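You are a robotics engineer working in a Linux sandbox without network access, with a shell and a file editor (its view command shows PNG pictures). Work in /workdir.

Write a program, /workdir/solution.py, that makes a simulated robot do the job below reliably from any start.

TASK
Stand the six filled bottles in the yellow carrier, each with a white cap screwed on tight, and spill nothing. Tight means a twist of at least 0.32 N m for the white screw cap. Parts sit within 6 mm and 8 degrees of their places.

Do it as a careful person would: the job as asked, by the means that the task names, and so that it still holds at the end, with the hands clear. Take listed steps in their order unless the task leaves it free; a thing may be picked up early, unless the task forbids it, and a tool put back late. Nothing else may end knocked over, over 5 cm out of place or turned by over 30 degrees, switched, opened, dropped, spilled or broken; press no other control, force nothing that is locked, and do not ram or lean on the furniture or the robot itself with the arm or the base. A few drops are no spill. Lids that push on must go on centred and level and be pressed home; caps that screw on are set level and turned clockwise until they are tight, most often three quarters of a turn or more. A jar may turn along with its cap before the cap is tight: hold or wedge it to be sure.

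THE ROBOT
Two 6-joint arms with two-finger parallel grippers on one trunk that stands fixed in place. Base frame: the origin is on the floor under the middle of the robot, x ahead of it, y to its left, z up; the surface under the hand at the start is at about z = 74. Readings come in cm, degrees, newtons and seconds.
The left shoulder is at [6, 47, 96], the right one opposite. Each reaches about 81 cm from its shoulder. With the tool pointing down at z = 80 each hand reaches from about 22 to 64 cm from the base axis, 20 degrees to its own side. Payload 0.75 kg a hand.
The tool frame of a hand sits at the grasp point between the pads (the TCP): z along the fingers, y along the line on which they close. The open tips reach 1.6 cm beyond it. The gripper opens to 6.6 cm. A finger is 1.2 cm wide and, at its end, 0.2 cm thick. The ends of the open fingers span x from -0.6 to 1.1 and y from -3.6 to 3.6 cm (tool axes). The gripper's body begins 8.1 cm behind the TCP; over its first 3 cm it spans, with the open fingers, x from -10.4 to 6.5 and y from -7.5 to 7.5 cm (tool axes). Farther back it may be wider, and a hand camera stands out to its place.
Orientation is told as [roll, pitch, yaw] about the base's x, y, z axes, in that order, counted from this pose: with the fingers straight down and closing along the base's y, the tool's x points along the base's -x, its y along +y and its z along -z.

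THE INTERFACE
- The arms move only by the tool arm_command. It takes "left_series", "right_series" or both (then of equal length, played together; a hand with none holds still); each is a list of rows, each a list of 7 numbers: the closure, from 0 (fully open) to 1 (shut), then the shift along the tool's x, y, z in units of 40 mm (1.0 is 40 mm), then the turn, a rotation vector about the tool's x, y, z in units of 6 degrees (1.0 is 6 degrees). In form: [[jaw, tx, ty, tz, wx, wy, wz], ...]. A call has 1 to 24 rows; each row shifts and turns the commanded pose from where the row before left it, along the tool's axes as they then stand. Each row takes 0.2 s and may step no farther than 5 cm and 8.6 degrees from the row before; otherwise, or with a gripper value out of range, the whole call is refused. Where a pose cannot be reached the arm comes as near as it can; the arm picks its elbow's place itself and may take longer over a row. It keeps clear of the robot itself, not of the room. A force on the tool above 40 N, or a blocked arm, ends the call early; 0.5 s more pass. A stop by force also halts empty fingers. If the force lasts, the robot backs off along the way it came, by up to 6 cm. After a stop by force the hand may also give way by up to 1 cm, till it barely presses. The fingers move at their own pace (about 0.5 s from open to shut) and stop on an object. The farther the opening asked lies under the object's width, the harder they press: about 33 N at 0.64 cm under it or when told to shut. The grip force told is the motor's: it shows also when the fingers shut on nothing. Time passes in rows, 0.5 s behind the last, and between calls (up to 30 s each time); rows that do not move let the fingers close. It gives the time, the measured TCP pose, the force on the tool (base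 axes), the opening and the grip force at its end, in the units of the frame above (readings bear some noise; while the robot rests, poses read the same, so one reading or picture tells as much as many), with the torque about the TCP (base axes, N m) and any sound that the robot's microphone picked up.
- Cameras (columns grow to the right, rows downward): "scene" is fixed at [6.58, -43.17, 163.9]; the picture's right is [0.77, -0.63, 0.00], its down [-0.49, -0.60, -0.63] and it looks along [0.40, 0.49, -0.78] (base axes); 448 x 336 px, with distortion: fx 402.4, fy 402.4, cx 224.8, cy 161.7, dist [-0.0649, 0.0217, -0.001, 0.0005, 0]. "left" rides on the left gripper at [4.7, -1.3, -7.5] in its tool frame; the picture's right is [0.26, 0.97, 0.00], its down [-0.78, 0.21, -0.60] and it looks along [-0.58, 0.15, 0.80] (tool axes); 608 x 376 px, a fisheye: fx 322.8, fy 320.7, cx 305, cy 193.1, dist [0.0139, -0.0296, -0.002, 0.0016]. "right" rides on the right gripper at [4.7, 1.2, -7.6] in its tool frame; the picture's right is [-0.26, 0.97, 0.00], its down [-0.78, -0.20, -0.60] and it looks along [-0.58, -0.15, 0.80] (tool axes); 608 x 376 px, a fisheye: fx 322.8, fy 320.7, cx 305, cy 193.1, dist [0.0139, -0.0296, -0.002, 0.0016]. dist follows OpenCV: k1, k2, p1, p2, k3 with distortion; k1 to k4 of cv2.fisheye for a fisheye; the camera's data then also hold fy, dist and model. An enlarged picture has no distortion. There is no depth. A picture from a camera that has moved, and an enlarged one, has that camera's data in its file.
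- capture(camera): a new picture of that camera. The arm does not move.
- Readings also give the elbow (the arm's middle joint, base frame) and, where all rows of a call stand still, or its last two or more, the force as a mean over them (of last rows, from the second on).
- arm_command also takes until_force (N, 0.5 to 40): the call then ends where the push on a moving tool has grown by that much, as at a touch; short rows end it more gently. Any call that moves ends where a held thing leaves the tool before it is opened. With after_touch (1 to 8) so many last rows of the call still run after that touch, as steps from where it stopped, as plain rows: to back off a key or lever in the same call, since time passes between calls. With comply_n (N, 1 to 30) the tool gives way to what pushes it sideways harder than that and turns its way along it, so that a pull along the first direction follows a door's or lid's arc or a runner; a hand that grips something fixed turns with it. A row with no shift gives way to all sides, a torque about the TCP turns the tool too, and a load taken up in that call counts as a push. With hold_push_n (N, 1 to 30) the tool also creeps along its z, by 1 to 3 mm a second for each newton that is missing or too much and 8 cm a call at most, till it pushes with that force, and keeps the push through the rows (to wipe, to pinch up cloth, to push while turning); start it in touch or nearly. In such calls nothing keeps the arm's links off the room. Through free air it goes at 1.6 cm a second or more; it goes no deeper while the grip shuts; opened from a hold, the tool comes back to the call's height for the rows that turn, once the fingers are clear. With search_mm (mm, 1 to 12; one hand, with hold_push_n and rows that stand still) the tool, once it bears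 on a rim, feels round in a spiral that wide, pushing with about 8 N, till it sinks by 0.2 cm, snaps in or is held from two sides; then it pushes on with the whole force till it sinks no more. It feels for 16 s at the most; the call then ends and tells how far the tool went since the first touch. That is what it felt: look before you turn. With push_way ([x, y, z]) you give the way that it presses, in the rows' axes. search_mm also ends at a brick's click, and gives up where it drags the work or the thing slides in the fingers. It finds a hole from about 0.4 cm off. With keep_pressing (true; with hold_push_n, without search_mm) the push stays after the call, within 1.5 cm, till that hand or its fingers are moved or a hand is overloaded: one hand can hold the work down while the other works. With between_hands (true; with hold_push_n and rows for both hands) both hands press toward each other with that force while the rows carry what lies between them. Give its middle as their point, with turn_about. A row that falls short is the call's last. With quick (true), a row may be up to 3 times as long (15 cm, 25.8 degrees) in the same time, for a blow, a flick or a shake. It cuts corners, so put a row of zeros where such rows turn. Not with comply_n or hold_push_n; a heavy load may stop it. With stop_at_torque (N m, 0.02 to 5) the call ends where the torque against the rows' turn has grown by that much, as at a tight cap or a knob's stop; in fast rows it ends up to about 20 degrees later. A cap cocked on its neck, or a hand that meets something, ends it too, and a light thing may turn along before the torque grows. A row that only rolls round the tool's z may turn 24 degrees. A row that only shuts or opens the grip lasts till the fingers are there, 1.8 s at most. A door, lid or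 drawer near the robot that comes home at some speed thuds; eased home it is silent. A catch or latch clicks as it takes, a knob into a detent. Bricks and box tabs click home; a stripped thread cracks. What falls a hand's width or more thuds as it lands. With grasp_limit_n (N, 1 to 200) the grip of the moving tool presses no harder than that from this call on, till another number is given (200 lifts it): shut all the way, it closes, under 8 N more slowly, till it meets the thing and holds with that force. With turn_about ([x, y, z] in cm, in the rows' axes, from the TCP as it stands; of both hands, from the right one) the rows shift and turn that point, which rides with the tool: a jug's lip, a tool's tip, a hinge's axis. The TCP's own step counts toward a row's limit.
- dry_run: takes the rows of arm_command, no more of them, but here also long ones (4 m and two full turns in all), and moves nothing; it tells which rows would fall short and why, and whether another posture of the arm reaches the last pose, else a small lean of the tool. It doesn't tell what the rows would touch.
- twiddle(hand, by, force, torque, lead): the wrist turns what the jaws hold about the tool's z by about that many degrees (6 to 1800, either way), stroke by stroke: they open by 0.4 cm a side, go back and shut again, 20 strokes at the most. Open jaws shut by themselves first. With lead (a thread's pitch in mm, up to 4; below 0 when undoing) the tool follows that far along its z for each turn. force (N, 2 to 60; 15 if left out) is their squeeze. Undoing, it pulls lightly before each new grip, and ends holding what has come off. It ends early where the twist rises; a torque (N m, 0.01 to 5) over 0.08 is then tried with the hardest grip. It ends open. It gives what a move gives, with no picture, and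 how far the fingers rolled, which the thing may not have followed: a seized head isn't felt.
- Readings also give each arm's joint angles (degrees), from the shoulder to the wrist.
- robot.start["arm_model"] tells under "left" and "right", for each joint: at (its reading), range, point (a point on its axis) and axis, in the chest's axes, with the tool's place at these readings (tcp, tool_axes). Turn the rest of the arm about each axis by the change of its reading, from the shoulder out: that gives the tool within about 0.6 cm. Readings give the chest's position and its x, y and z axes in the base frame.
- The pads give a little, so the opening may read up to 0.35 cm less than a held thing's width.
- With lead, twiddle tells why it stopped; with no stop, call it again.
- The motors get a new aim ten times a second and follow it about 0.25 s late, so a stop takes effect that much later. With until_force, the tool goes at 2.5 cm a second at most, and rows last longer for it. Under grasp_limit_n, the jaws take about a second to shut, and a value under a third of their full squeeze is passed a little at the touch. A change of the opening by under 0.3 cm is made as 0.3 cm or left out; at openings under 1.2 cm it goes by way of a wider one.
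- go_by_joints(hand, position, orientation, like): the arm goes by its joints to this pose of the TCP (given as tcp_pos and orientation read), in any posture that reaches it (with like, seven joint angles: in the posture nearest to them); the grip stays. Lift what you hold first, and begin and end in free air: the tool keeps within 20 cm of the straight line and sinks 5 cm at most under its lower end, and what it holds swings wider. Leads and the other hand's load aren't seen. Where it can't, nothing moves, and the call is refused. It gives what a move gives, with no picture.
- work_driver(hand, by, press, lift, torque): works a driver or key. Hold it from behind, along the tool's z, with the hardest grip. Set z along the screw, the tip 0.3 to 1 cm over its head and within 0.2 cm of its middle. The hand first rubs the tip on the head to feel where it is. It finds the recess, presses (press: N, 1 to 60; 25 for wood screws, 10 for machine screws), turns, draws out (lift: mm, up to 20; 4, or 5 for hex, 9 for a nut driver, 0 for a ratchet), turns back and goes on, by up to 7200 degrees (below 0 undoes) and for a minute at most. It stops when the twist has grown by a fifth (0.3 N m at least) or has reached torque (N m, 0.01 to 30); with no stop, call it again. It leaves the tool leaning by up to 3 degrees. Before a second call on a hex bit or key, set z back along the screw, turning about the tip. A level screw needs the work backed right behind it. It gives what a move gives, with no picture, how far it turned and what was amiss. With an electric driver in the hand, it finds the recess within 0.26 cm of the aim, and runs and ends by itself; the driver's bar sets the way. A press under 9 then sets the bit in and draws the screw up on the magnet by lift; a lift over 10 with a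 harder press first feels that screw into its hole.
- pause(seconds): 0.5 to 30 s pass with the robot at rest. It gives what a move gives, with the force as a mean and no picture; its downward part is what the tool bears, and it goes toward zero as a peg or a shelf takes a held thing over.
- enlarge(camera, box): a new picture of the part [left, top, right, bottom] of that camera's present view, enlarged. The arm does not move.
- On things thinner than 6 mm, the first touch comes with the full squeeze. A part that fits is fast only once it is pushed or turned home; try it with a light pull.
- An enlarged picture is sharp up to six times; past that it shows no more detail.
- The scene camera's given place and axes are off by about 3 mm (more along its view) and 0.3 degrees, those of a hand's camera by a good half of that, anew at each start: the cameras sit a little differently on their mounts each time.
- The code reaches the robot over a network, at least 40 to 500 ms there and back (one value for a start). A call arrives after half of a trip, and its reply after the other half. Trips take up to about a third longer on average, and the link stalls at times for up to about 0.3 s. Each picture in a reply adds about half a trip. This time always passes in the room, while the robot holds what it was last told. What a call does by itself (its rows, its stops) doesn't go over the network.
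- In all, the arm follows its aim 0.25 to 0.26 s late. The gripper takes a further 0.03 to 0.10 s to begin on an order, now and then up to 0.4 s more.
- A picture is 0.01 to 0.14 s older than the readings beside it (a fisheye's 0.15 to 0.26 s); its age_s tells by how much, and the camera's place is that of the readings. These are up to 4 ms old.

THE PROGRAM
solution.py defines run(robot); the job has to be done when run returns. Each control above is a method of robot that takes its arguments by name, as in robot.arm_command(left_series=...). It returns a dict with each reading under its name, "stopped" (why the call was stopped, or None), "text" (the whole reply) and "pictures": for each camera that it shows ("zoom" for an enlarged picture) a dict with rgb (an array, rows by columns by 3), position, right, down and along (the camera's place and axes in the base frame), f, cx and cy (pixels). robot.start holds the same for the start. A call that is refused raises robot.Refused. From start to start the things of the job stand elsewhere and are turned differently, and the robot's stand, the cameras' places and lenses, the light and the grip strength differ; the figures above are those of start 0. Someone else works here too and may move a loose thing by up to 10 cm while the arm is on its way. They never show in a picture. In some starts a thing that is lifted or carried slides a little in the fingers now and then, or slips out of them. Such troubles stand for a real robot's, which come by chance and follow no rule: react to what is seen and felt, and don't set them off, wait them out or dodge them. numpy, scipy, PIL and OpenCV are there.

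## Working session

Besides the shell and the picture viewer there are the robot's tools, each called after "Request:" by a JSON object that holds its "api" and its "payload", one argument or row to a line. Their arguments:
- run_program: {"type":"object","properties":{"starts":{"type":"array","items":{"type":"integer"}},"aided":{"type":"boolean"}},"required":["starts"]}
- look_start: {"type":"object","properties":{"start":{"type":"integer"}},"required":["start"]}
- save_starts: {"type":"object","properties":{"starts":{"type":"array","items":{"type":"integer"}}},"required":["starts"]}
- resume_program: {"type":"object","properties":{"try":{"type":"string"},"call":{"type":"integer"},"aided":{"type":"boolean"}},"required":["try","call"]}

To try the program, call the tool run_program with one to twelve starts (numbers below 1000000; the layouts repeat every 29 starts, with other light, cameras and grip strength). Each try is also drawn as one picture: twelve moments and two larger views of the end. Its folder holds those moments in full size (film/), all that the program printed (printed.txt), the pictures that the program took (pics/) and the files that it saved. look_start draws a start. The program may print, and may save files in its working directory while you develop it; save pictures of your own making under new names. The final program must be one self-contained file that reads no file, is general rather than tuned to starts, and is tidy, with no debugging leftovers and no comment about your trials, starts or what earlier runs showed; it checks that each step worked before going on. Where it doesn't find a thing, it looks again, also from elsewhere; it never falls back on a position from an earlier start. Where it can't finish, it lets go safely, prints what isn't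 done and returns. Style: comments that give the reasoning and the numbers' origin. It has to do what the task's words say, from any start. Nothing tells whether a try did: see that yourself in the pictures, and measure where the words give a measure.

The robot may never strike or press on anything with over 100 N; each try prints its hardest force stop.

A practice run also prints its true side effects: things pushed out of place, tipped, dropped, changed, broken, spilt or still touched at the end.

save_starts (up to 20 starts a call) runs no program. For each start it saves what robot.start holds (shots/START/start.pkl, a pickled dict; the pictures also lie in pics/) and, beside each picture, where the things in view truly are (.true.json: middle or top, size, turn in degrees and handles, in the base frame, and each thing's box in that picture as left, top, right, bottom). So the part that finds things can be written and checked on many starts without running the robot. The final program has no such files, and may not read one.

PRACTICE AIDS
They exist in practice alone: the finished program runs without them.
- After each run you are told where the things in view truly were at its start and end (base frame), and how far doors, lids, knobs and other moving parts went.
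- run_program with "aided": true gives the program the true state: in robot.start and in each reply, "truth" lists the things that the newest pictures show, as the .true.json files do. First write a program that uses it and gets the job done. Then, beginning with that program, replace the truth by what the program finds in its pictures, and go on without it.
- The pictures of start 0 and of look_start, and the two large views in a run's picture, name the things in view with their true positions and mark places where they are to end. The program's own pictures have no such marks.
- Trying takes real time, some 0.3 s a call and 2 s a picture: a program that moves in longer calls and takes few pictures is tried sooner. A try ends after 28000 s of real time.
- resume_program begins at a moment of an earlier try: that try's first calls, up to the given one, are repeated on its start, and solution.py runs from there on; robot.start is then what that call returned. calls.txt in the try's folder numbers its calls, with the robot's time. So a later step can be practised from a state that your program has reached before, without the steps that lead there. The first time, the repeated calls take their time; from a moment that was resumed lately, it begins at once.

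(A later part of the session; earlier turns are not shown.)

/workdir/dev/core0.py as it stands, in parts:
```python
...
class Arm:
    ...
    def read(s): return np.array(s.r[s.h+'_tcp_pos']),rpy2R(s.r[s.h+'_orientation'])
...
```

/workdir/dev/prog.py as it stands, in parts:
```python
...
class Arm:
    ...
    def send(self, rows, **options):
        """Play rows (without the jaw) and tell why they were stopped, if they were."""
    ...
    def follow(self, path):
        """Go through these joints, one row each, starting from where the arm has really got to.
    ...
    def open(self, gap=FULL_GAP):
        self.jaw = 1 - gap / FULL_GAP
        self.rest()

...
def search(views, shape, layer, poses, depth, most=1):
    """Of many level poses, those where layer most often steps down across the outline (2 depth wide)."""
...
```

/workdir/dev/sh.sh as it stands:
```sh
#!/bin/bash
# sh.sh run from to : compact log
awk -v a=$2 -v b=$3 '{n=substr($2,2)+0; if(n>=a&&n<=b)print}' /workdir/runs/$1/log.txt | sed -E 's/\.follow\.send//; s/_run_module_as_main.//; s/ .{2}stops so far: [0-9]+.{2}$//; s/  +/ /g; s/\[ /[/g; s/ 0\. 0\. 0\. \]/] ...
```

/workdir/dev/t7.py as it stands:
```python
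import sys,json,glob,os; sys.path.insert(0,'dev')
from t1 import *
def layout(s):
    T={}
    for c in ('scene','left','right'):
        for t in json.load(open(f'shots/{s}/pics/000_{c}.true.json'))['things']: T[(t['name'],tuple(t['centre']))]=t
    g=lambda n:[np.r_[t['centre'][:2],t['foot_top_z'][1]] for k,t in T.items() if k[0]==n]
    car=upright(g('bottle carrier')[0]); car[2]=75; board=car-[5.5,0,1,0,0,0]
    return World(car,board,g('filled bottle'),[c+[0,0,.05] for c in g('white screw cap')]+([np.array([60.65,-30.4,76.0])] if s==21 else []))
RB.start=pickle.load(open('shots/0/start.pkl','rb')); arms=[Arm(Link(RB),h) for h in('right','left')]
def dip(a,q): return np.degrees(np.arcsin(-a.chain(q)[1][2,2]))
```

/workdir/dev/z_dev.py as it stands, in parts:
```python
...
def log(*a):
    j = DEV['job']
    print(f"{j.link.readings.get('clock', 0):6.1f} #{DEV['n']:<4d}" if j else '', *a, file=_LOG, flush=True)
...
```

```bash
cd /workdir; bash dev/sh.sh 024_start19 390 408 230; echo; bash dev/sh.sh 024_start19 489 500 230; echo;  bash dev/sh.sh 024_start10 861 874 230
```

```text
 800.7 #390 LOOK 64 cap_bottle.take_cap.approach left
 800.7 #390 CHECK [0.96 0.95 0.9 ] [0.89 1. 0.37]
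 800.7 #390 GONE? [0.68]
 804.1 #391 glide l 11 p [31.95 25.24 82.75] z [-0. 0. -1.] q [42.6 13.4 122.7 -7.1 42.4 -0.1] F [-0.8 0.7 1.6] Tz -0.02 0.02 gap 4.59 0.0
 805.4 #393 LOOK 65 cap_bottle.take_cap.approach left
 805.4 #393 CHECK [] []
 805.4 #393 FIT take_cap.sight_cap.fit_cap CAP [32.06 25.19 76.35] moved [0.09 0.09 0.] sup [0.9] ew cap [32.01 25.09 75.7 ] top 76.3 tilt 0 yaw -56.0
 807.2 #394 line l 3 p [32.42 24.95 78.63] z [0.01 -0.01 -1. ] q [42.4 20. 123.2 -6.8 34.5 -0.9] F [0.1 0.2 1.5] Tz 0.02 -0.01 gap 4.59 0.0
 808.6 #395 line l 3 p [32.16 25.07 77.03] z [0.01 -0. -1. ] q [42.7 22.4 123.8 -7.2 31.7 -0.5] F [-0.9 2.2 16.8] Tz -0.02 0.0 gap 4.58 0.0
 809.5 #396 line l 1 p [32.17 25.06 77.02] z [0. -0.01 -1. ] q [42.6 22.4 123.8 -6.8 31.7 -1. ] F [-2.2 1.9 20.3] Tz 0.06 0.03 gap 4.58 0.0
 810.5 #397 line l 1 p [32.17 25.08 77.02] z [0.01 -0.01 -1. ] q [42.6 22.4 123.9 -7. 31.5 -0.8] F [-2.4 1.2 20.5] Tz 0.02 0.02 gap 4.56 0.0
 811.6 #398 line l 1 p [32.17 25.08 77.02] z [0.01 -0.01 -1. ] q [42.6 22.4 123.9 -7. 31.5 -0.8] F [-1.6 0.3 23.7] Tz 0.04 -0.03 gap 4.56 0.0
 812.5 #399 line l 1 p [32.17 25.07 77.02] z [0. -0.01 -1. ] q [42.5 22.4 123.9 -6.8 31.6 -1. ] F [-0.4 0. 25.6] Tz 0.08 -0.03 gap 4.56 0.1
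 813.5 #400 line l 1 p [32.16 25.06 77.02] z [0.01 -0.01 -1. ] q [42.6 22.4 123.9 -7. 31.6 -0.7] F [0.3 -0.2 24.6] Tz 0.01 -0.03 gap 4.56 0.1
 814.4 #401 line l 1 p [32.15 25.09 77.02] z [0.01 -0. -1. ] q [42.7 22.4 123.9 -7.2 31.7 -0.2] F [-0.7 -0.2 27. ] Tz -0.02 0.0 gap 4.59 0.0
 815.9 #402 shut.rest.send l 2 {'grasp_limit_n': 200} p [31.7 24.6 77.03] z [0. -0. -1.] q [43.7 22.4 123.9 -7.1 31.8 0.5] F [-3.5 -3.3 28.9] Tz 0.02 -0.01 gap 3.03 29.9
 817.2 #403 line l 3 p [31.88 25.9 77.08] z [-0.02 0.02 -1. ] q [41.9 22.2 124.1 -7. 33.4 -1.5] F [2.2 -1.8 1.6] Tz 0.01 0.02 gap 3.03 29.8
 819.4 #404 line l 7 p [31.72 25.59 83.3 ] z [-0.02 0.01 -1. ] q [42.4 12.5 122.7 -7. 44.3 -0.8] F [0. -0.2 -1.5] Tz 0.07 0.0 gap 3.03 30.2
 824.9 #405 glide l 24 p [40.22 35.77 105.87] z [0.13 -0.11 -0.98] q [18.6 -6.5 99.6 -3.1 76.2 106.4] F [-1.9 -0.1 -0.9] Tz -0.04 0.03 gap 3.03 29.9
 827.3 #406 glide l 8 p [41.72 40.93 106.47] z [-0.04 -0.09 -0.99] q [9. 0.6 89.8 -1.4 89.2 150.8] F [-2.7 0.3 -0.8] Tz -0.05 0.0 gap 3.03 30.0
 827.3 #406 >> hold [32. 7.6 98.4]
 830.9 #407 glide r 14 p [23.61 -5.16 108.83] z [0.08 0.14 -0.99] q [66.6 13.4 67.3 2.4 89.4 -2.3] F [-1.3 -2.9 -1.6] Tz 0.0 -0.03 gap 5.01 0.1

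 980.1 #489 LOOK 73 _step2.take_cap.approach left
 980.1 #489 CHECK [] []
 980.1 #489 FIT take_cap.sight_cap.fit_cap CAP [37.18 14.13 76.35] moved [0.22 0.04 0.] sup [0.88] ew cap [37. 14.09 75.7 ] top 76.3 tilt 0 yaw -123.0
 982.0 #490 line l 3 p [36.36 14.46 78.55] z [0.31 -0.15 -0.94] q [53.2 26.8 114. -28.8 20.5 42.2] F [-1.3 1.7 0.8] Tz 0.03 -0.01 gap 4.58 0.1
 983.2 #491 line l 2 p [36.81 14.23 77.24] z [0.31 -0.15 -0.94] q [53. 29.3 112.9 -30.4 19. 43.2] F [-4.9 5.6 10.3] Tz -0.13 0.01 gap 4.54 0.1
 984.2 #492 line l 1 p [36.86 14.17 77.22] z [0.3 -0.16 -0.94] q [52.8 29.4 112.8 -29.2 19. 42.6] F [-6.3 5.4 12.3] Tz 0.15 0.01 gap 4.58 0.8
 985.4 #493 line l 1 p [36.9 14.14 77.22] z [0.31 -0.16 -0.94] q [52.8 29.4 112.9 -30.1 18.5 44. ] F [-7.3 4.7 20.4] Tz 0.26 -0.01 gap 4.6 1.3
 986.3 #494 line l 1 p [36.86 14.15 77.22] z [0.3 -0.16 -0.94] q [52.7 29.4 112.9 -28.9 18.6 41.6] F [-3.6 2.4 17.7] Tz 0.14 0.01 gap 4.58 0.2
 987.3 #495 line l 1 p [36.84 14.14 77.21] z [0.3 -0.16 -0.94] q [52.8 29.4 112.8 -29.1 18.9 41.9] F [-3.1 4.1 17.9] Tz -0.17 -0.03 gap 4.58 0.0
 988.3 #496 line l 1 p [36.84 14.11 77.21] z [0.31 -0.16 -0.94] q [52.9 29.5 112.7 -29.8 18.9 42.7] F [-8.9 7.2 21.4] Tz -0.28 0.01 gap 4.53 0.0
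 989.2 #497 line l 1 p [36.82 14.13 77.21] z [0.31 -0.16 -0.94] q [53. 29.4 113. -30.7 18.6 43.9] F [-10.6 7.2 30.3] Tz -0.29 -0.02 gap 4.53 0.0
 990.6 #498 shut.rest.send l 2 {'grasp_limit_n': 200} p [36.82 14.05 77.22] z [0.31 -0.16 -0.94] q [53.1 29.4 113. -30.7 18.5 44.2] F [-6. 2.9 22.4] Tz 0.04 -0.01 gap 3.01 29.8
 991.8 #499 line l 2 p [36.91 14.65 77.27] z [0.3 -0.14 -0.94] q [52.4 29.1 112.9 -28.7 19.8 42.4] F [0.8 -3.2 1.3] Tz -0.06 0.01 gap 3.01 30.5
 994.0 #500 line l 7 p [35.1 15.76 83.29] z [0.3 -0.14 -0.94] q [53.5 18. 116.6 -24. 27.3 37.7] F [1.3 -2.3 -3.2] Tz -0.02 -0.04 gap 3.01 29.7
 994.0 #500 >> put_cap [30.2 1.5 76.4]

1623.8 #861 line r 1 p [39.56 10.01 97.74] z [0.04 0.86 -0.51] q [49.7 36.8 69.7 62. 36.6 -73.2] F [2.3 2.1 -1.1] Tz 0.03 -0.01 gap 4.95 0.0
1624.8 #862 line r 1 p [39.5 10.06 98.04] z [0.04 0.87 -0.5 ] q [49.8 36.6 69.8 62.7 36.6 -73.8] F [2.4 2.9 -0.1] Tz 0.05 0.01 gap 4.95 0.0
1626.7 #863 shut.rest.send r 2 {'grasp_limit_n': 200} p [39.49 10.04 98.06] z [0.04 0.87 -0.5 ] q [49.7 36.6 69.9 62.9 36.5 -74.1] F [3. 4.5 0.8] Tz 0.01 0.0 gap 3.0 32.6
1630.7 #864 line r 16 p [39.64 10.4 106.3 ] z [0.02 0.84 -0.55] q [50. 36.3 52.5 43.7 49.8 -48.9] F [2.3 2.7 -7.6] Tz -0.03 -0.02 gap 3.0 33.1
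1632.3 #865 line r 3 p [39.71 10.51 106.12] z [0.02 0.84 -0.54] q [50. 36.2 53.3 44.8 48.8 -50.6] F [10.4 13.5 -5.9] Tz 0.0 0.0 gap 3.0 33.5
1633.6 #866 line r 3 p [39.66 10.55 106.14] z [0.02 0.85 -0.53] q [50. 36.1 53.7 45.3 48.4 -50.3] F [6.9 9. -7.5] Tz -0.04 0.02 gap 3.0 32.7
1635.0 #867 line r 3 p [39.63 10.54 106.22] z [0.02 0.84 -0.53] q [50. 36.1 53.5 45.2 48.7 -51.1] F [9.5 9.5 -8. ] Tz 0.01 0.01 gap 3.0 33.3
1636.4 #868 line r 3 p [39.79 10.56 106.32] z [0.03 0.85 -0.53] q [50. 36.1 53.5 45. 48.2 -50.2] F [11.6 13.5 -5.6] Tz 0.01 0.02 gap 3.0 33.0
1637.8 #869 line r 3 p [39.58 10.48 105.78] z [0.02 0.84 -0.54] q [50. 36. 54.4 45.6 48.2 -51. ] F [11.5 12.5 -6.8] Tz 0.0 -0.02 gap 3.0 32.5
1639.2 #870 line r 3 p [39.6 10.48 106.26] z [0.02 0.84 -0.54] q [50. 35.9 53.7 45.2 48.7 -50.7] F [7.4 9.5 -8.1] Tz 0.02 0.0 gap 3.0 32.8
1644.8 #871 deliver r 24 p [44.14 -16.38 107.62] z [-0.56 0.66 -0.49] q [18.7 35.7 52.9 60.3 108.9 -95. ] F [13.8 5. -6.6] Tz -0.06 0.03 gap 3.0 33.2
1647.3 #872 deliver r 9 p [52.04 -16.59 107.62] z [-0.22 0.84 -0.5 ] q [14.5 35.5 53.1 61.1 90.4 -84.2] F [15.9 4.5 -6.1] Tz 0.07 -0.02 gap 3.0 33.2
1647.3 #872 >> aim [39.3 10.6 98.4] [51. -16. 98.9]
1651.3 #873 glide l 16 p [34.82 -2.97 110.26] z [0.3 -0.26 -0.92] q [63.4 37.2 28.9 -8.7 90.5 5.1] F [-2.3 5.2 -3.1] Tz -0.01 0.03 gap 4.56 0.1
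```

```bash
cd /workdir; cat > dev/t22.py <<'E'
import sys,re,glob,numpy as np
np.set_printoptions(precision=1,suppress=True,linewidth=200)
num=lambda s:np.array([float(x) for x in s.split()])
out=[]
for r in sys.argv[1:]:
  for f in sorted(glob.glob(f'runs/{r}_start*/log.txt')):
    s=f.split('/')[1]; L=open(f).read().split('\n'); st=None
    for l in L:
        if '>> carry' in l:
            g=[num(x) for x in re.findall(r'\[(.*?)\]',l)]; st='pre'; want=(11.2 if g[1][2]>98.7 else 2.3)+98.4-g[0][2]; continue
        m=re.search(r'send (\w) .* p \[(.*?)\] z \[(.*?)\] q \[(.*?)\]',l)
        if not m or not st: continue
        p,z,q=num(m[2]),num(m[3]),num(m[4]); az=np.degrees(np.arctan2(z[1],z[0]))
        if st=='pre' and 'shut' in l: p0,q0,az0=p,q,az; st='lift'; n=re.search(r'#\d+',l)[0]; k=0
        elif st=='lift' and 'line' in l: p1,q1,az1=p,q,az; k+=1
        elif st=='lift' and 'deliver' in l:
            st=None; out.append((p1[2]-p0[2]-want,f'{s}{n} want {want:.1f} got {p1[2]-p0[2]:.1f} then {p[2]-p0[2]:.1f} q2 {q0[1]:.1f}>{q1[1]:.1f} q3 {q0[2]:.0f}>{q1[2]:.0f} az {az0:.0f}>{az1:.0f} steps {k}',q0[1]))
out.sort(); print(len(out), sum(o[2]>26 for o in out))
for o in out[:22]: print(o[1])
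print([round(o[0],1) for o in out if o[2]>26])
E
python dev/t22.py 019 020 024; diff <(grep -n "path\[0\]" dev/src_v3/*.py | cut -d: -f3-) <(grep -n "path\[0\]" dev/src/*.py | cut -d: -f3-); ls dev | head -80; cat dev/t8.py
```

```text
344 31
024_start10#863 want 11.2 got 8.2 then 9.6 q2 36.6>35.9 q3 70>54 az 87>89 steps 7
024_start50#365 want 11.2 got 8.4 then 9.5 q2 39.7>39.6 q3 64>47 az 38>37 steps 7
020_start34#172 want 11.2 got 8.9 then 8.5 q2 34.9>34.4 q3 70>53 az 91>92 steps 7
019_start20#369 want 11.2 got 9.0 then 11.6 q2 43.0>45.1 q3 58>36 az -45>-44 steps 7
019_start9#262 want 11.2 got 9.2 then 12.5 q2 42.5>43.6 q3 59>39 az 79>78 steps 7
024_start21#281 want 11.2 got 9.2 then 11.6 q2 40.2>40.0 q3 64>45 az 38>37 steps 7
019_start16#263 want 11.2 got 9.9 then 12.6 q2 45.4>47.4 q3 55>31 az 73>73 steps 7
019_start4#173 want 11.2 got 10.1 then 10.8 q2 43.5>45.4 q3 57>34 az 75>75 steps 7
024_start54#760 want 11.2 got 10.1 then 12.1 q2 37.3>36.7 q3 65>46 az 83>84 steps 7
019_start10#702 want 11.2 got 10.1 then 12.9 q2 44.8>46.6 q3 55>31 az 48>48 steps 7
024_start29#1032 want 11.2 got 10.1 then 12.7 q2 34.9>32.8 q3 70>53 az 89>89 steps 7
019_start4#635 want 11.2 got 10.4 then 12.5 q2 43.6>44.2 q3 57>36 az 40>40 steps 7
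024_start10#624 want 2.3 got 1.7 then 2.9 q2 36.0>35.6 q3 62>60 az -17>-16 steps 7
019_start10#606 want 2.3 got 1.8 then 2.8 q2 33.9>33.6 q3 69>65 az -16>-16 steps 3
024_start19#815 want 3.3 got 2.9 then 3.8 q2 14.5>12.0 q3 102>100 az -40>-40 steps 2
024_start50#406 want 2.3 got 1.9 then 1.5 q2 0.7>-0.9 q3 118>116 az 1>0 steps 3
019_start21#575 want 11.2 got 10.8 then 10.1 q2 -7.6>-15.6 q3 132>117 az 18>18 steps 3
020_start37#641 want 11.2 got 10.8 then 10.3 q2 -12.3>-18.5 q3 130>114 az -49>-48 steps 3
020_start28#336 want 2.3 got 2.0 then 3.8 q2 20.6>19.1 q3 90>88 az -1>-0 steps 2
024_start29#884 want 11.2 got 10.9 then 10.8 q2 1.1>-6.3 q3 118>105 az -57>-58 steps 3
019_start11#411 want 11.2 got 10.9 then 10.6 q2 2.5>-3.1 q3 117>101 az 26>26 steps 3
020_start31#323 want 2.3 got 2.0 then 2.5 q2 2.3>0.4 q3 116>115 az -17>-17 steps 3
[np.float64(-3.0), np.float64(-2.8), np.float64(-2.3), np.float64(-2.2), np.float64(-2.0), np.float64(-2.0), np.float64(-1.3), np.float64(-1.1), np.float64(-1.1), np.float64(-1.1), np.float64(-1.1), np.float64(-0.8), np.float64(-0.6), np.float64(-0.5), np.float64(-0.2), np.float64(-0.2), np.float64(-0.2), np.float64(-0.2), np.float64(-0.2), np.float64(-0.1), np.float64(-0.1), np.float64(-0.1), np.float64(0.0), np.float64(0.1), np.float64(0.1), np.float64(0.1), np.float64(0.2), np.float64(0.2), np.float64(0.2), np.float64(0.3), np.float64(0.4)]
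a.png
b.png
build.sh
cal0.py
cal_1.pkl
cal_10.pkl
cal_13.pkl
cal_2.pkl
cal_22.pkl
cal_3.pkl
cal_4.pkl
cal_7.pkl
cal_8.pkl
cals.py
core0.py
core1.py
d1.py
e0.py
e1.py
e2.py
e3.py
e4.py
e5.py
e6.py
gen1.py
k0.py
lg.py
lib0.py
m0.png
m1.png
m2.png
mk.sh
mont.py
p1.py
p2.py
p3.py
prof.npy
prog.py
sh.sh
src
src_v1
src_v2
src_v3
stats.py
sub.py
t1.py
t10.py
t11.py
t12.py
t13.py
t14.py
t15.py
t16.py
t17.py
t18.py
t19.py
t2.py
t20.py
t21.py
t22.py
t3.py
t4.py
t5.py
t6.py
t7.py
t8.py
t9.py
true0.pkl
true15.pkl
true18.pkl
true19.pkl
u1.py
v1.py
v2.py
v3.py
v4.py
x1.py
x2.py
x3.py
x4.py
import sys; sys.path.insert(0,'dev')
from t7 import *
def perturb(w,rng):
    while True:
        isb=rng.random()<.6; t=(w.loose if isb else w.caps)[rng.integers(5)]; a=rng.uniform(0,360); p=t+turn(2,a)[:,0]*rng.uniform(4,10)
        o=w.moved(t); r=BOTTLE_RADIUS if isb else CAP_RADIUS
        if box_distance(p[:2],w.board,BOARD_SIZE)<-r and gap_to(o.bottles,p)>r+4.2 and gap_to(o.caps,p)>r+2.5 and box_distance(p[:2],w.carrier,CARRIER_SIZE)>r+1:
            p[2]=BOARD_TOP+(BOTTLE_HEIGHT if isb else CAP_HEIGHT); return w.moved(t,p)
def sim(w):
    o=''; T=time.time(); n=0
    while w.loose and w.caps:
        r=g=None
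        for m in (1.2,0.6):
            r=next(plan_rounds(w,arms,w.loose,False,m),None)
            if r: break
            g=plan_cap_move(w,arms,w.loose,False,m)
            if g: break
        if g:
            o+=f' c{g[0].arm.name[0]}{np.degrees(np.arcsin(-g[0].axes[2,2])):.0f}'; w=w.moved(g[0].thing,g[1].thing); n+=1
            if n>8: return o+' LOOP'
            continue
        if not r: return o+f' STUCK {np.array(w.loose)[:,:2].round(1).tolist()} caps {np.array(w.caps)[:,:2].round(1).tolist()}'
        carry,cp=r; b=cp.hold.thing
        if carry: w=w.moved(carry.bottle,carry.goal); o+=f" <{carry.path[:,1].max():.0f}>" if carry.path[:,1].max()>26 else ""
        w=w.moved(cp.pick.thing); st=plan_stowing(w,arms,b,m); w=w.moved(b); w.filled.add(w.cell_at(st.goal))
        o+=f' {"!" if m<1 else ""}{carry.arm.name[0] if carry else "-"}{cp.capper.name[0]}{st.arm.name[0]}'+(f'({st.path[-1,1]:.0f},{st.path[-1,2]:.0f})' if st.path[-1,1]>30 else '')
    return o+f' t{time.time()-T:.0f}'
if __name__=='__main__':
  for s in map(int,sys.argv[2:]):
    w=layout(s)
    if int(sys.argv[1]): w=perturb(w,np.random.default_rng(s+100*int(sys.argv[1])))
    print(s,w.carrier[:2],sim(w),flush=True)
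```

```bash
cd /workdir; python - <<'E'
import re,glob,collections,numpy as np
num=lambda s:np.array([float(x) for x in s.split()])
c=collections.defaultdict(list)
for f in glob.glob('runs/019*/log.txt')+glob.glob('runs/02[034]*/log.txt'):
    for l in open(f):
        m=re.search(r'line.follow.send.* p \[(.*?)\].* F \[(.*?)\]',l)
        if m:
            F=num(m[2]); z=num(m[1])[2]
            c['low' if z<78 else 'high'].append(F[2])
            if F[2]>8.5 and z>78: print(f[5:16],l[:200].strip())
for k,v in c.items(): print(k,len(v),np.percentile(v,[0,1,50,95,99,99.9,100]))
E
cat dev/sub.py; cat dev/t7.py | head -40
```

```text
019_start9/ 607.1 #309    line.follow.send r 5  p [ 36.08 -21.09  98.6 ] z [ 0.78  0.02 -0.62] q [ 61.6  -4.5 125.4 -65.7  46.9 104.1] F [-0.9 -2.4 12.8] Tz 0.03 0.01 gap 2.37 19.8  9s
019_start9/ 806.4 #417    line.follow.send r 6  p [ 35.91 -17.22  98.14] z [ 0.75  0.22 -0.62] q [ 60.6  -3.9 125.6 -68.5  34.1  97.4] F [-1.2 -1.1 11.8] Tz 0.0 -0.01 gap 2.51 20.1  7s
019_start9/ 1013.6 #534    line.follow.send r 6  p [31.61 -7.11 98.27] z [ 0.69  0.37 -0.62] q [ 70.9   4.7 114.9 -65.9  33.5  93. ] F [-0.3 -1.1  9.7] Tz -0.08 0.0 gap 2.44 18.6  5s
019_start21 527.7 #265    line.follow.send l 6  p [39.33 15.35 98.47] z [ 0.65 -0.29 -0.7 ] q [ 51.4   0.3 116.3 -42.4  29.6  58.7] F [-0.3  1.5  9. ] Tz 0.09 -0.04 gap 2.46 16.8  4s
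019_start21 906.1 #500    line.follow.send r 6  p [ 39.04 -21.05  98.43] z [ 0.77  0.12 -0.63] q [ 53.7  -4.4 125.6 -66.5  37.6  89.6] F [-1.8 -0.8 10.7] Tz -0.1 0.01 gap 2.51 16.4  4s
019_start21 1083.6 #612    line.follow.send r 5  p [ 32.67 -14.92  98.21] z [ 0.72  0.27 -0.63] q [ 66.   -4.5 126.1 -66.5  37.8  90.3] F [-1.8  0.3 10.6] Tz -0.01 0.02 gap 2.44 16.9  3s
019_start21 1144.8 #653    line.follow.send r 3  p [ 32.71 -15.04 100.22] z [ 0.  0. -1.] q [  50.7   11.4   86.7   -1.5   82.7 -151.4] F [0.4 0.5 8.7] Tz -0.05 0.0 gap 3.04 29.3  4s
019_start14 424.9 #211    line.follow.send r 6  p [ 35.65 -22.42  98.51] z [ 0.77  0.14 -0.62] q [ 56.7 -10.6 132.2 -65.9  34.4  94.6] F [-1.4 -0.2 12.7] Tz -0.12 0.03 gap 2.42 17.5  4s
019_start14 1040.5 #560    line.follow.send r 6  p [ 31.09 -24.44  98.33] z [ 0.76  0.17 -0.62] q [ 62.7 -19.2 140.5 -64.9  37.4  96.7] F [-1.8 -1.6  9.2] Tz -0.09 0.06 gap 2.47 18.4  3s
019_start14 1190.6 #646    line.follow.send r 5  p [45.02 -9.69 99.03] z [ 0.72  0.32 -0.62] q [ 51.5  12.4 102.4 -53.   23.2  70.3] F [-2.6 -1.   8.8] Tz -0.11 0.02 gap 3.0 31.0  4s
019_start14 1274.4 #692    line.follow.send r 5  p [ 31.3  -24.33  98.51] z [ 0.76  0.17 -0.63] q [ 62.4 -18.8 139.5 -63.5  37.7  95.2] F [-2.  -0.2 10.3] Tz -0.09 0.0 gap 2.45 18.2  3s
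019_start23 364.4 #180    line.follow.send r 5  p [ 35.09 -21.46  98.51] z [ 0.77  0.16 -0.62] q [ 58.4 -10.  131.8 -69.2  41.4  96.8] F [-0.3 -1.6 12.9] Tz -0.04 -0.03 gap 2.46 19.2  4s
019_start23 823.4 #449    line.follow.send r 6  p [ 33.15 -19.26  98.55] z [ 0.75  0.23 -0.62] q [ 62.4 -10.  131.6 -68.6  41.   95.9] F [-1.6 -1.4 12.5] Tz -0.11 -0.03 gap 2.52 17.1  5s
019_start23 1059.3 #587    line.follow.send r 5  p [ 34.83 -21.73  98.22] z [ 0.75  0.17 -0.64] q [ 57.8 -10.6 132.2 -66.8  40.6  95.4] F [-1.2 -1.   8.8] Tz -0.09 -0.01 gap 2.48 20.3  3s
019_start20 873.2 #413    line.follow.send r 6  p [ 44.33 -15.99  98.26] z [-0.36  0.68 -0.64] q [  22.    29.3   76.8   46.1   86.  -111.7] F [ 1.5 -0.6  9.4] Tz 0.08 0.02 gap 2.4 17.1  4s
019_start7/ 604.0 #318    line.follow.send r 6  p [26.86 -7.36 98.35] z [ 0.66  0.42 -0.62] q [ 75.2   0.5 119.7 -63.   35.3  90.8] F [-0.6 -1.8  9.8] Tz -0.05 0.03 gap 2.52 16.5  4s
019_start7/ 802.5 #432    line.follow.send r 5  p [ 37.61 -21.43  98.3 ] z [ 0.76  0.14 -0.63] q [ 53.5  -6.6 127.7 -63.2  35.5  93.2] F [-1.2 -0.7  8.9] Tz -0.06 -0.03 gap 2.41 19.2  4s
019_start7/ 1032.0 #564    line.follow.send r 5  p [ 33.37 -23.42  98.33] z [ 0.76  0.16 -0.63] q [ 58.4 -14.5 135.9 -63.4  38.3  95. ] F [-0.6 -1.4 10.2] Tz -0.13 -0.01 gap 2.44 16.7  3s
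019_start7/ 1276.4 #693    line.follow.send l 6  p [29.1   9.26 98.32] z [ 0.02 -0.79 -0.62] q [ 45.5   0.  121.3  63.8  35.1 -94.4] F [-1.6  0.8  8.7] Tz -0.06 -0.03 gap 2.48 17.3  4s
019_start10 660.9 #331    line.follow.send r 6  p [ 41.43 -19.84  98.33] z [ 0.76  0.1  -0.64] q [ 50.4   0.2 119.5 -60.7  36.7  89. ] F [-1.1 -1.3 10.9] Tz -0.07 0.01 gap 2.42 18.5  5s
019_start10 1173.8 #621    line.follow.send l 5  p [43.52 14.25 98.4 ] z [ 0.55  0.55 -0.63] q [ 59.1  34.1  68.8 -49.1  90.4 106.5] F [-0.5 -1.8  9.7] Tz 0.09 -0.01 gap 2.42 19.5  4s
019_start10 1449.0 #773    line.follow.send r 6  p [ 37.26 -21.82  98.33] z [ 0.77  0.12 -0.63] q [ 54.1  -7.5 128.8 -64.   37.7  93.3] F [-1.7 -0.4  9.6] Tz -0.07 -0.03 gap 2.42 19.6  4s
019_start16 609.9 #312    line.follow.send r 6  p [ 32.11 -11.53  98.78] z [ 0.72  0.32 -0.61] q [ 69.5  -0.2 121.1 -72.   37.5  88. ] F [-0.2 -0.8 12. ] Tz -0.08 0.04 gap 2.47 19.5  5s
019_start16 812.3 #424    line.follow.send r 6  p [ 34.29 -11.7   98.63] z [ 0.72  0.29 -0.63] q [ 66.2   1.7 118.4 -69.3  36.6  85.1] F [-0.4 -0.5  9. ] Tz -0.07 0.03 gap 2.39 18.5  5s
019_start16 1009.5 #534    line.follow.send r 6  p [34.22 -7.83 98.66] z [ 0.71  0.33 -0.63] q [ 68.    6.7 111.8 -67.5  36.5  82.5] F [-1.3 -1.5  9.2] Tz -0.06 0.04 gap 2.39 19.5  5s
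019_start25 226.1 #104    line.follow.send r 6  p [ 41.41 -19.04  98.58] z [ 0.76  0.14 -0.63] q [ 51.6   0.3 119.3 -62.8  33.7  89.9] F [-1.1 -0.1  9.9] Tz -0.07 0.01 gap 2.51 20.0  6s
019_start4/ 405.9 #216    line.follow.send r 6  p [ 36.83 -18.74  98.41] z [ 0.77  0.17 -0.62] q [ 59.   -4.5 126.5 -70.4  36.4  95.4] F [-1.3 -1.  11.5] Tz -0.1 -0.01 gap 2.49 16.5  4s
019_start4/ 579.2 #319    line.follow.send r 5  p [ 36.97 -18.79  98.77] z [ 0.77  0.18 -0.62] q [ 58.7  -4.9 126.2 -69.7  36.3  94. ] F [-0.7 -0.9 13.2] Tz -0.1 -0.07 gap 2.46 19.0  5s
019_start4/ 1209.5 #706    line.follow.send r 5  p [ 39.04 -20.55  98.44] z [ 0.77  0.12 -0.63] q [ 54.7  -3.7 125.1 -68.7  36.3  92.9] F [-1.1 -1.3 10.6] Tz -0.07 -0.02 gap 2.38 18.7  4s
019_start11 223.6 #90     line.follow.send r 6  p [ 43.26 -17.64  98.45] z [ 0.77  0.12 -0.63] q [ 50.6   4.5 114.6 -63.5  36.6  90.7] F [-1.4  1.   8.6] Tz -0.12 0.02 gap 2.49 17.0  5s
019_start12 931.9 #499    line.follow.send l 6  p [32.39 10.64 98.55] z [ 0.1  -0.78 -0.62] q [ 40.    0.2 119.9  68.5  35.4 -91.8] F [-0.3  2.3 11.9] Tz -0.11 0.03 gap 2.48 19.3  4s
019_start12 1183.6 #638    line.follow.send r 6  p [32.43 -9.61 98.53] z [ 0.71  0.33 -0.62] q [ 68.1   2.1 117.8 -65.8  38.1  91.5] F [-2.  -0.9 12.6] Tz -0.09 -0.01 gap 2.48 20.1  4s
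024_start29 1281.2 #665    line.follow.send r 6  p [ 32.68 -13.97  98.7 ] z [ 0.72  0.3  -0.62] q [ 64.8  -3.9 124.9 -65.8  37.4  93.2] F [-1.7 -0.9 13.4] Tz -0.06 0.03 gap 2.39 17.2  5s
024_start29 1778.6 #950    line.follow.send l 6  p [34.54 12.41 98.41] z [ 0.14 -0.76 -0.63] q [ 39.    0.7 119.9  61.3  33.8 -92.2] F [-1.2  1.  10.2] Tz 0.0 -0.03 gap 2.45 16.5  5s
020_start37 384.8 #198    line.follow.send r 6  p [ 43.49 -13.5   98.7 ] z [ 0.77  0.15 -0.62] q [ 53.6   9.8 107.  -61.1  40.   80.6] F [-0.6 -0.9 10. ] Tz -0.03 0.01 gap 2.52 16.6  4s
024_start10 236.1 #94     line.follow.send r 6  p [37.18 -7.96 98.29] z [ 0.72  0.3  -0.63] q [ 62.1   8.6 109.  -59.   35.   85.5] F [-1.9  0.  11.2] Tz -0.07 0.04 gap 2.5 19.6  4s
024_start10 458.9 #216    line.follow.send r 5  p [ 41.56 -19.59  98.17] z [ 0.77  0.1  -0.62] q [ 50.9   1.  119.5 -63.4  37.2  91.3] F [-0.3 -1.  11.8] Tz -0.07 -0.04 gap 2.42 18.1  3s
024_start10 721.5 #363    line.follow.send r 6  p [ 41.44 -19.81  98.55] z [ 0.77  0.11 -0.63] q [ 50.5  -0.1 119.8 -62.1  36.5  89.8] F [-0.4 -1.2 10.5] Tz -0.09 0.01 gap 2.42 18.3  4s
024_start10 1226.4 #642    line.follow.send l 7  p [37.02  8.41 98.37] z [ 0.56  0.46 -0.68] q [ 67.9  35.1  64.8 -44.5  93.6 108.6] F [-0.7  0.5 12. ] Tz 0.04 -0.01 gap 2.42 17.4  6s
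024_start26 323.1 #158    line.follow.send l 4  p [ 42.7   14.34 100.7 ] z [ 0.01 -0.01 -1.  ] q [ 41.7  26.5  63.   -1.1  89.3 149.9] F [ 2.1 -2.3 13.5] Tz 0.01 0.05 gap 3.01 33.1  5s
020_start34 230.4 #96     line.follow.send l 6  p [32.13 13.16 98.33] z [ 0.6  -0.38 -0.7 ] q [ 62.6  -5.  123.1 -48.5  28.7  65.4] F [-1.2  1.1  9.1] Tz 0.09 0.01 gap 2.47 18.5  4s
020_start34 451.4 #216    line.follow.send r 5  p [ 36.78 -15.1   98.51] z [ 0.72  0.08 -0.69] q [ 61.6   3.4 112.9 -53.8  48.   86.1] F [-1.1 -0.8  9.6] Tz -0.1 0.06 gap 2.42 18.1  4s
020_start34 912.9 #464    line.follow.send r 6  p [ 32.41 -22.96  98.38] z [ 0.77  0.17 -0.62] q [ 61.9 -14.8 136.7 -67.2  41.   94.7] F [-0.3 -2.7 13.2] Tz -0.12 0.04 gap 2.46 17.8  4s
024_start21 775.5 #444    line.follow.send r 6  p [ 39.35 -20.79  98.36] z [ 0.77  0.1  -0.63] q [ 54.   -3.2 124.4 -66.3  38.7  90.2] F [-1.9 -0.9 11.1] Tz -0.05 -0.07 gap 2.49 17.8  5s
024_start21 957.7 #562    line.follow.send r 6  p [ 32.6  -14.77  98.26] z [ 0.72  0.27 -0.64] q [ 66.4  -4.3 125.6 -65.8  38.4  89.9] F [-1.1 -1.4 10.4] Tz -0.08 0.0 gap 2.44 16.6  4s
024_start19 787.3 #382    line.follow.send l 6  p [32.21  7.85 98.45] z [ 0.06 -0.78 -0.62] q [ 45.9   4.3 116.1  57.5  33.5 -89.3] F [-0.7  1.   9. ] Tz -0.09 0.0 gap 2.38 16.1  4s
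024_start19 1049.0 #530    line.follow.send r 6  p [ 42.86 -18.51  98.43] z [ 0.77  0.12 -0.63] q [ 49.6   3.4 115.5 -59.   35.   88.6] F [-0.4 -1.5  9.4] Tz -0.06 0.03 gap 2.49 17.9  5s
024_start19 1252.3 #643    line.follow.send l 6  p [34.78 17.94 98.33] z [ 0.18 -0.76 -0.63] q [ 31.5  -5.3 128.   59.6  36.8 -94.8] F [-0.5  1.5 11.2] Tz -0.06 0.01 gap 2.42 16.3  5s
024_start50 1053.0 #530    line.follow.send r 6  p [ 39.32 -20.89  98.48] z [ 0.77  0.13 -0.63] q [ 53.1  -4.3 125.6 -67.1  36.5  89.7] F [-1.4 -0.5 11.2] Tz -0.1 0.03 gap 2.5 18.0  5s
024_start50 1262.2 #649    line.follow.send r 6  p [ 32.83 -15.14  98.41] z [ 0.72  0.28 -0.64] q [ 65.1  -5.3 126.3 -65.2  36.8  88.6] F [ 0.2 -0.9  8.9] Tz -0.07 -0.02 gap 2.43 18.0  4s
024_start50 1334.2 #694    line.follow.send r 3  p [ 32.64 -15.21 100.15] z [ 0.01  0.   -1.  ] q [  50.6   10.8   87.6   -1.7   82.2 -151. ] F [ 0.3 -0.3 10.9] Tz -0.04 0.02 gap 3.04 29.7  4s
024_start50 1365.2 #719    line.follow.send r 4  p [ 32.7  -15.28 100.13] z [ 0.  0. -1.] q [  50.4   10.9   87.6   -1.5   82.3 -151.7] F [0.7 0.  9.1] Tz 0.04 0.01 gap 3.04 29.6  5s
024_start23 420.7 #211    line.follow.send r 6  p [ 32.98 -19.45  98.67] z [ 0.75  0.23 -0.62] q [ 62.4 -10.7 132.2 -68.9  40.7  96.7] F [-1.9 -0.7 12.9] Tz -0.03 -0.03 gap 2.38 17.2  4s
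024_start23 657.9 #343    line.follow.send r 5  p [ 33.29 -23.55  98.76] z [ 0.78  0.15 -0.61] q [ 60.  -15.1 136.5 -69.2  43.5  97.8] F [-0.4 -1.8 11.6] Tz -0.03 -0.01 gap 2.52 20.0  4s
024_start23 1242.9 #688    line.follow.send r 5  p [ 35.16 -21.68  98.47] z [ 0.76  0.17 -0.63] q [ 57.6 -10.3 131.8 -67.5  40.7  95.8] F [-0.8  0.6  9.4] Tz -0.11 -0.03 gap 2.48 16.3  4s
024_start23 1491.5 #829    line.follow.send l 6  p [32.99  9.06 98.24] z [ 0.08 -0.78 -0.62] q [ 41.    3.2 116.4  67.8  36.6 -90.9] F [-1.   1.2  9.4] Tz -0.07 0.0 gap 2.4 19.5  5s
024_start54 771.5 #432    line.follow.send r 6  p [ 41.29 -19.06  98.69] z [ 0.77  0.13 -0.63] q [ 52.2   0.2 119.5 -64.1  34.8  91.3] F [-1.3 -1.  11. ] Tz -0.1 -0.03 gap 2.4 18.5  4s
024_start30 461.1 #220    line.follow.send r 6  p [ 39.28 -21.03  98.53] z [ 0.78  0.11 -0.62] q [ 54.8  -3.3 125.  -70.4  35.9  95.9] F [-0.1 -1.6  9.6] Tz -0.09 0.0 gap 2.46 19.5  4s
024_start30 690.8 #349    line.follow.send l 6  p [36.62  7.01 98.38] z [ 0.71  0.31 -0.63] q [ 71.4  30.7  75.1 -53.9  81.7 105.1] F [-2.2  1.3 10.6] Tz 0.09 0.04 gap 2.51 17.5  5s
024_start30 1186.5 #621    line.follow.send r 5  p [ 39.14 -20.98  98.61] z [ 0.77  0.12 -0.63] q [ 54.6  -3.7 124.8 -68.5  35.4  94.2] F [-0.4 -1.4 11.8] Tz -0.08 0.01 gap 2.4 18.9  6s
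020_start32 210.4 #90     line.follow.send r 6  p [32.88 -6.08 98.35] z [ 0.68  0.36 -0.63] q [ 69.1   6.8 111.6 -61.2  35.8  88. ] F [-0.4 -1.6 10.5] Tz -0.08 0.01 gap 2.42 16.4  4s
020_start32 1032.8 #583    line.follow.send l 6  p [40.02 20.29 98.41] z [ 0.29 -0.72 -0.63] q [ 23.7  -1.8 122.5  64.1  40.1 -90.3] F [-1.5  0.6  9.1] Tz -0.09 0.0 gap 2.48 17.3  4s
020_start28 210.8 #90     line.follow.send r 6  p [32.22 -4.49 98.38] z [ 0.67  0.38 -0.64] q [ 70.1   8.6 108.6 -58.3  34.8  81.2] F [-0.5 -0.5  9.3] Tz -0.07 -0.01 gap 2.39 16.3  5s
020_start28 403.9 #198    line.follow.send r 6  p [ 38.76 -20.44  98.46] z [ 0.77  0.13 -0.62] q [ 54.3  -4.2 125.2 -64.4  36.1  90.3] F [-1.2  0.  10.4] Tz -0.1 0.01 gap 2.47 17.7  4s
020_start28 1368.4 #760    line.follow.send l 6  p [32.7  16.22 98.38] z [ 0.14 -0.77 -0.62] q [ 33.2  -5.9 127.3  63.8  39.3 -90.4] F [-0.8  0.6  8.7] Tz -0.08 0.0 gap 2.42 19.2  6s
020_start26 444.6 #215    line.follow.send r 6  p [ 36.11 -20.31  98.44] z [ 0.77  0.16 -0.62] q [ 56.9  -7.3 128.7 -63.2  36.7  93.9] F [-2.  -1.1  9.2] Tz -0.08 -0.01 gap 2.49 16.7  4s
020_start27 500.8 #273    line.follow.send l 6  p [34.07  9.97 98.53] z [ 0.71 -0.3  -0.63] q [ 66.2   3.1 116.  -62.7  35.1  84.2] F [-0.4  2.4  9.1] Tz 0.06 0.01 gap 2.5 16.4  4s
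020_start27 1107.9 #633    line.follow.send r 6  p [31.68 -9.79 98.11] z [ 0.7   0.33 -0.63] q [ 68.8   1.7 118.8 -63.4  36.1  88.5] F [-1.5 -1.1  9.9] Tz -0.02 0.03 gap 2.48 19.9  4s
020_start54 223.3 #102    line.follow.send r 6  p [ 41.03 -19.14  98.46] z [ 0.77  0.13 -0.63] q [ 52.2   0.  119.9 -63.7  34.5  91. ] F [-1.9 -3.   8.6] Tz -0.02 0.03 gap 2.5 19.9  5s
020_start54 891.7 #514    line.follow.send l 6  p [37.14 21.49 98.25] z [ 0.28 -0.71 -0.64] q [ 22.8  -7.4 128.1  65.   37.  -91.3] F [-1.6  1.7  9. ] Tz -0.12 -0.01 gap 2.43 19.3  3s
020_start54 1086.4 #632    line.follow.send r 6  p [ 36.67 -15.    98.46] z [ 0.74  0.23 -0.63] q [ 60.2  -0.7 121.  -64.4  34.5  91.4] F [ 0.6 -1.4  9.3] Tz -0.07 0.01 gap 2.4 18.6  4s
020_start54 1307.3 #768    line.follow.send l 6  p [41.13 10.99 98.31] z [ 0.68  0.38 -0.63] q [ 62.7  29.   77.2 -49.4  81.9 103.2] F [-0.8  0.3 11.1] Tz 0.09 -0.01 gap 2.4 18.3  7s
024_start33 435.1 #211    line.follow.send r 6  p [ 39.02 -20.74  98.59] z [ 0.79 -0.01 -0.61] q [ 57.9  -0.5 121.6 -68.7  46.7 101.7] F [ 0.6 -0.1 10.1] Tz -0.04 0.0 gap 2.39 17.0  4s
024_start33 639.4 #323    line.follow.send r 5  p [ 36.71 -20.7   98.46] z [ 0.77  0.14 -0.63] q [ 57.5  -6.9 128.5 -68.9  37.1  94.5] F [-1.9 -0.5 10.6] Tz -0.05 -0.03 gap 2.49 20.1  5s
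024_start33 1312.7 #710    line.follow.send r 5  p [ 39.05 -20.7   98.47] z [ 0.77  0.12 -0.63] q [ 54.3  -4.  125.3 -68.8  35.9  93.6] F [-1.5 -0.2 10. ] Tz -0.09 0.02 gap 2.39 18.4  5s
020_start13 596.5 #307    line.follow.send l 5  p [32.76 20.7  98.27] z [ 0.2  -0.75 -0.63] q [ 25.9 -11.6 133.4  67.8  39.9 -92.5] F [-0.8  0.9 11.5] Tz -0.08 0.01 gap 2.41 18.2  3s
020_start31 421.1 #195    line.follow.send r 6  p [ 33.91 -16.67  98.46] z [ 0.73  0.23 -0.64] q [ 63.8  -5.7 126.2 -62.8  35.   90.8] F [-1.9 -1.3 10.4] Tz -0.11 0.01 gap 2.49 16.9  5s
020_start31 702.4 #334    line.follow.send r 6  p [ 34.14 -22.41  98.37] z [ 0.76  0.16 -0.63] q [ 59.8 -12.6 133.8 -64.2  35.9  93.8] F [-2.1 -0.5 10.2] Tz -0.09 -0.02 gap 2.38 19.9  4s
020_start31 914.0 #447    line.follow.send l 5  p [43.11 13.45 98.49] z [ 0.65  0.42 -0.63] q [ 59.1  28.2  78.1 -51.4  83.3 103.5] F [-1.9 -0.2 10.5] Tz 0.08 0.02 gap 2.38 19.9  4s
020_start31 1125.5 #557    line.follow.send r 6  p [ 34.04 -22.64  98.37] z [ 0.76  0.16 -0.64] q [ 59.5 -13.2 134.2 -63.5  35.6  93.4] F [-0.5 -0.8  9.5] Tz -0.07 0.02 gap 2.52 16.7  4s
020_start31 1391.7 #691    line.follow.send l 6  p [34.84  7.87 98.36] z [ 0.19 -0.69 -0.7 ] q [ 44.3   4.8 110.8  43.3  31.7 -59.3] F [-0.7  0.4  9. ] Tz -0.03 0.02 gap 2.41 19.9  8s
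020_start44 705.5 #356    line.follow.send r 6  p [32.02 -8.13 98.47] z [ 0.7   0.35 -0.62] q [ 69.    3.6 116.  -62.6  35.1  86.4] F [ 0.2 -1.8  9.7] Tz -0.11 0.0 gap 2.49 17.2  4s
020_start44 1139.6 #613    line.follow.send l 6  p [40.8 20.  98.4] z [ 0.78 -0.1  -0.62] q [ 53.3  -0.5 121.5 -68.2  36.3  89.3] F [-1.5  1.1  9.5] Tz 0.04 0.02 gap 2.38 17.5  4s
020_start44 1289.7 #704    line.follow.send l 5  p [45.77  8.45 98.68] z [ 0.36 -0.69 -0.63] q [ 38.2  14.9  99.6  46.8  24.6 -66.5] F [-3.7  3.6  9.1] Tz -0.2 0.0 gap 3.0 32.4  6s
high 6499 [-12.      -7.8     -1.       2.2      9.102   12.7502  13.5   ]
low 710 [-3.3    -2.7     0.7    10.41   20.5    27.9603 30.3   ]
def sub(f,*pairs):
    s=open('/workdir/dev/src/'+f).read()
    for a,b in pairs:
        assert s.count(a)==1,(f,a,s.count(a))
        s=s.replace(a,b)
    open('/workdir/dev/src/'+f,'w').write(s)
import sys,json,glob,os; sys.path.insert(0,'dev')
from t1 import *
def layout(s):
    T={}
    for c in ('scene','left','right'):
        for t in json.load(open(f'shots/{s}/pics/000_{c}.true.json'))['things']: T[(t['name'],tuple(t['centre']))]=t
    g=lambda n:[np.r_[t['centre'][:2],t['foot_top_z'][1]] for k,t in T.items() if k[0]==n]
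    car=upright(g('bottle carrier')[0]); car[2]=75; board=car-[5.5,0,1,0,0,0]
    return World(car,board,g('filled bottle'),[c+[0,0,.05] for c in g('white screw cap')]+([np.array([60.65,-30.4,76.0])] if s==21 else []))
RB.start=pickle.load(open('shots/0/start.pkl','rb')); arms=[Arm(Link(RB),h) for h in('right','left')]
def dip(a,q): return np.degrees(np.arcsin(-a.chain(q)[1][2,2]))
```

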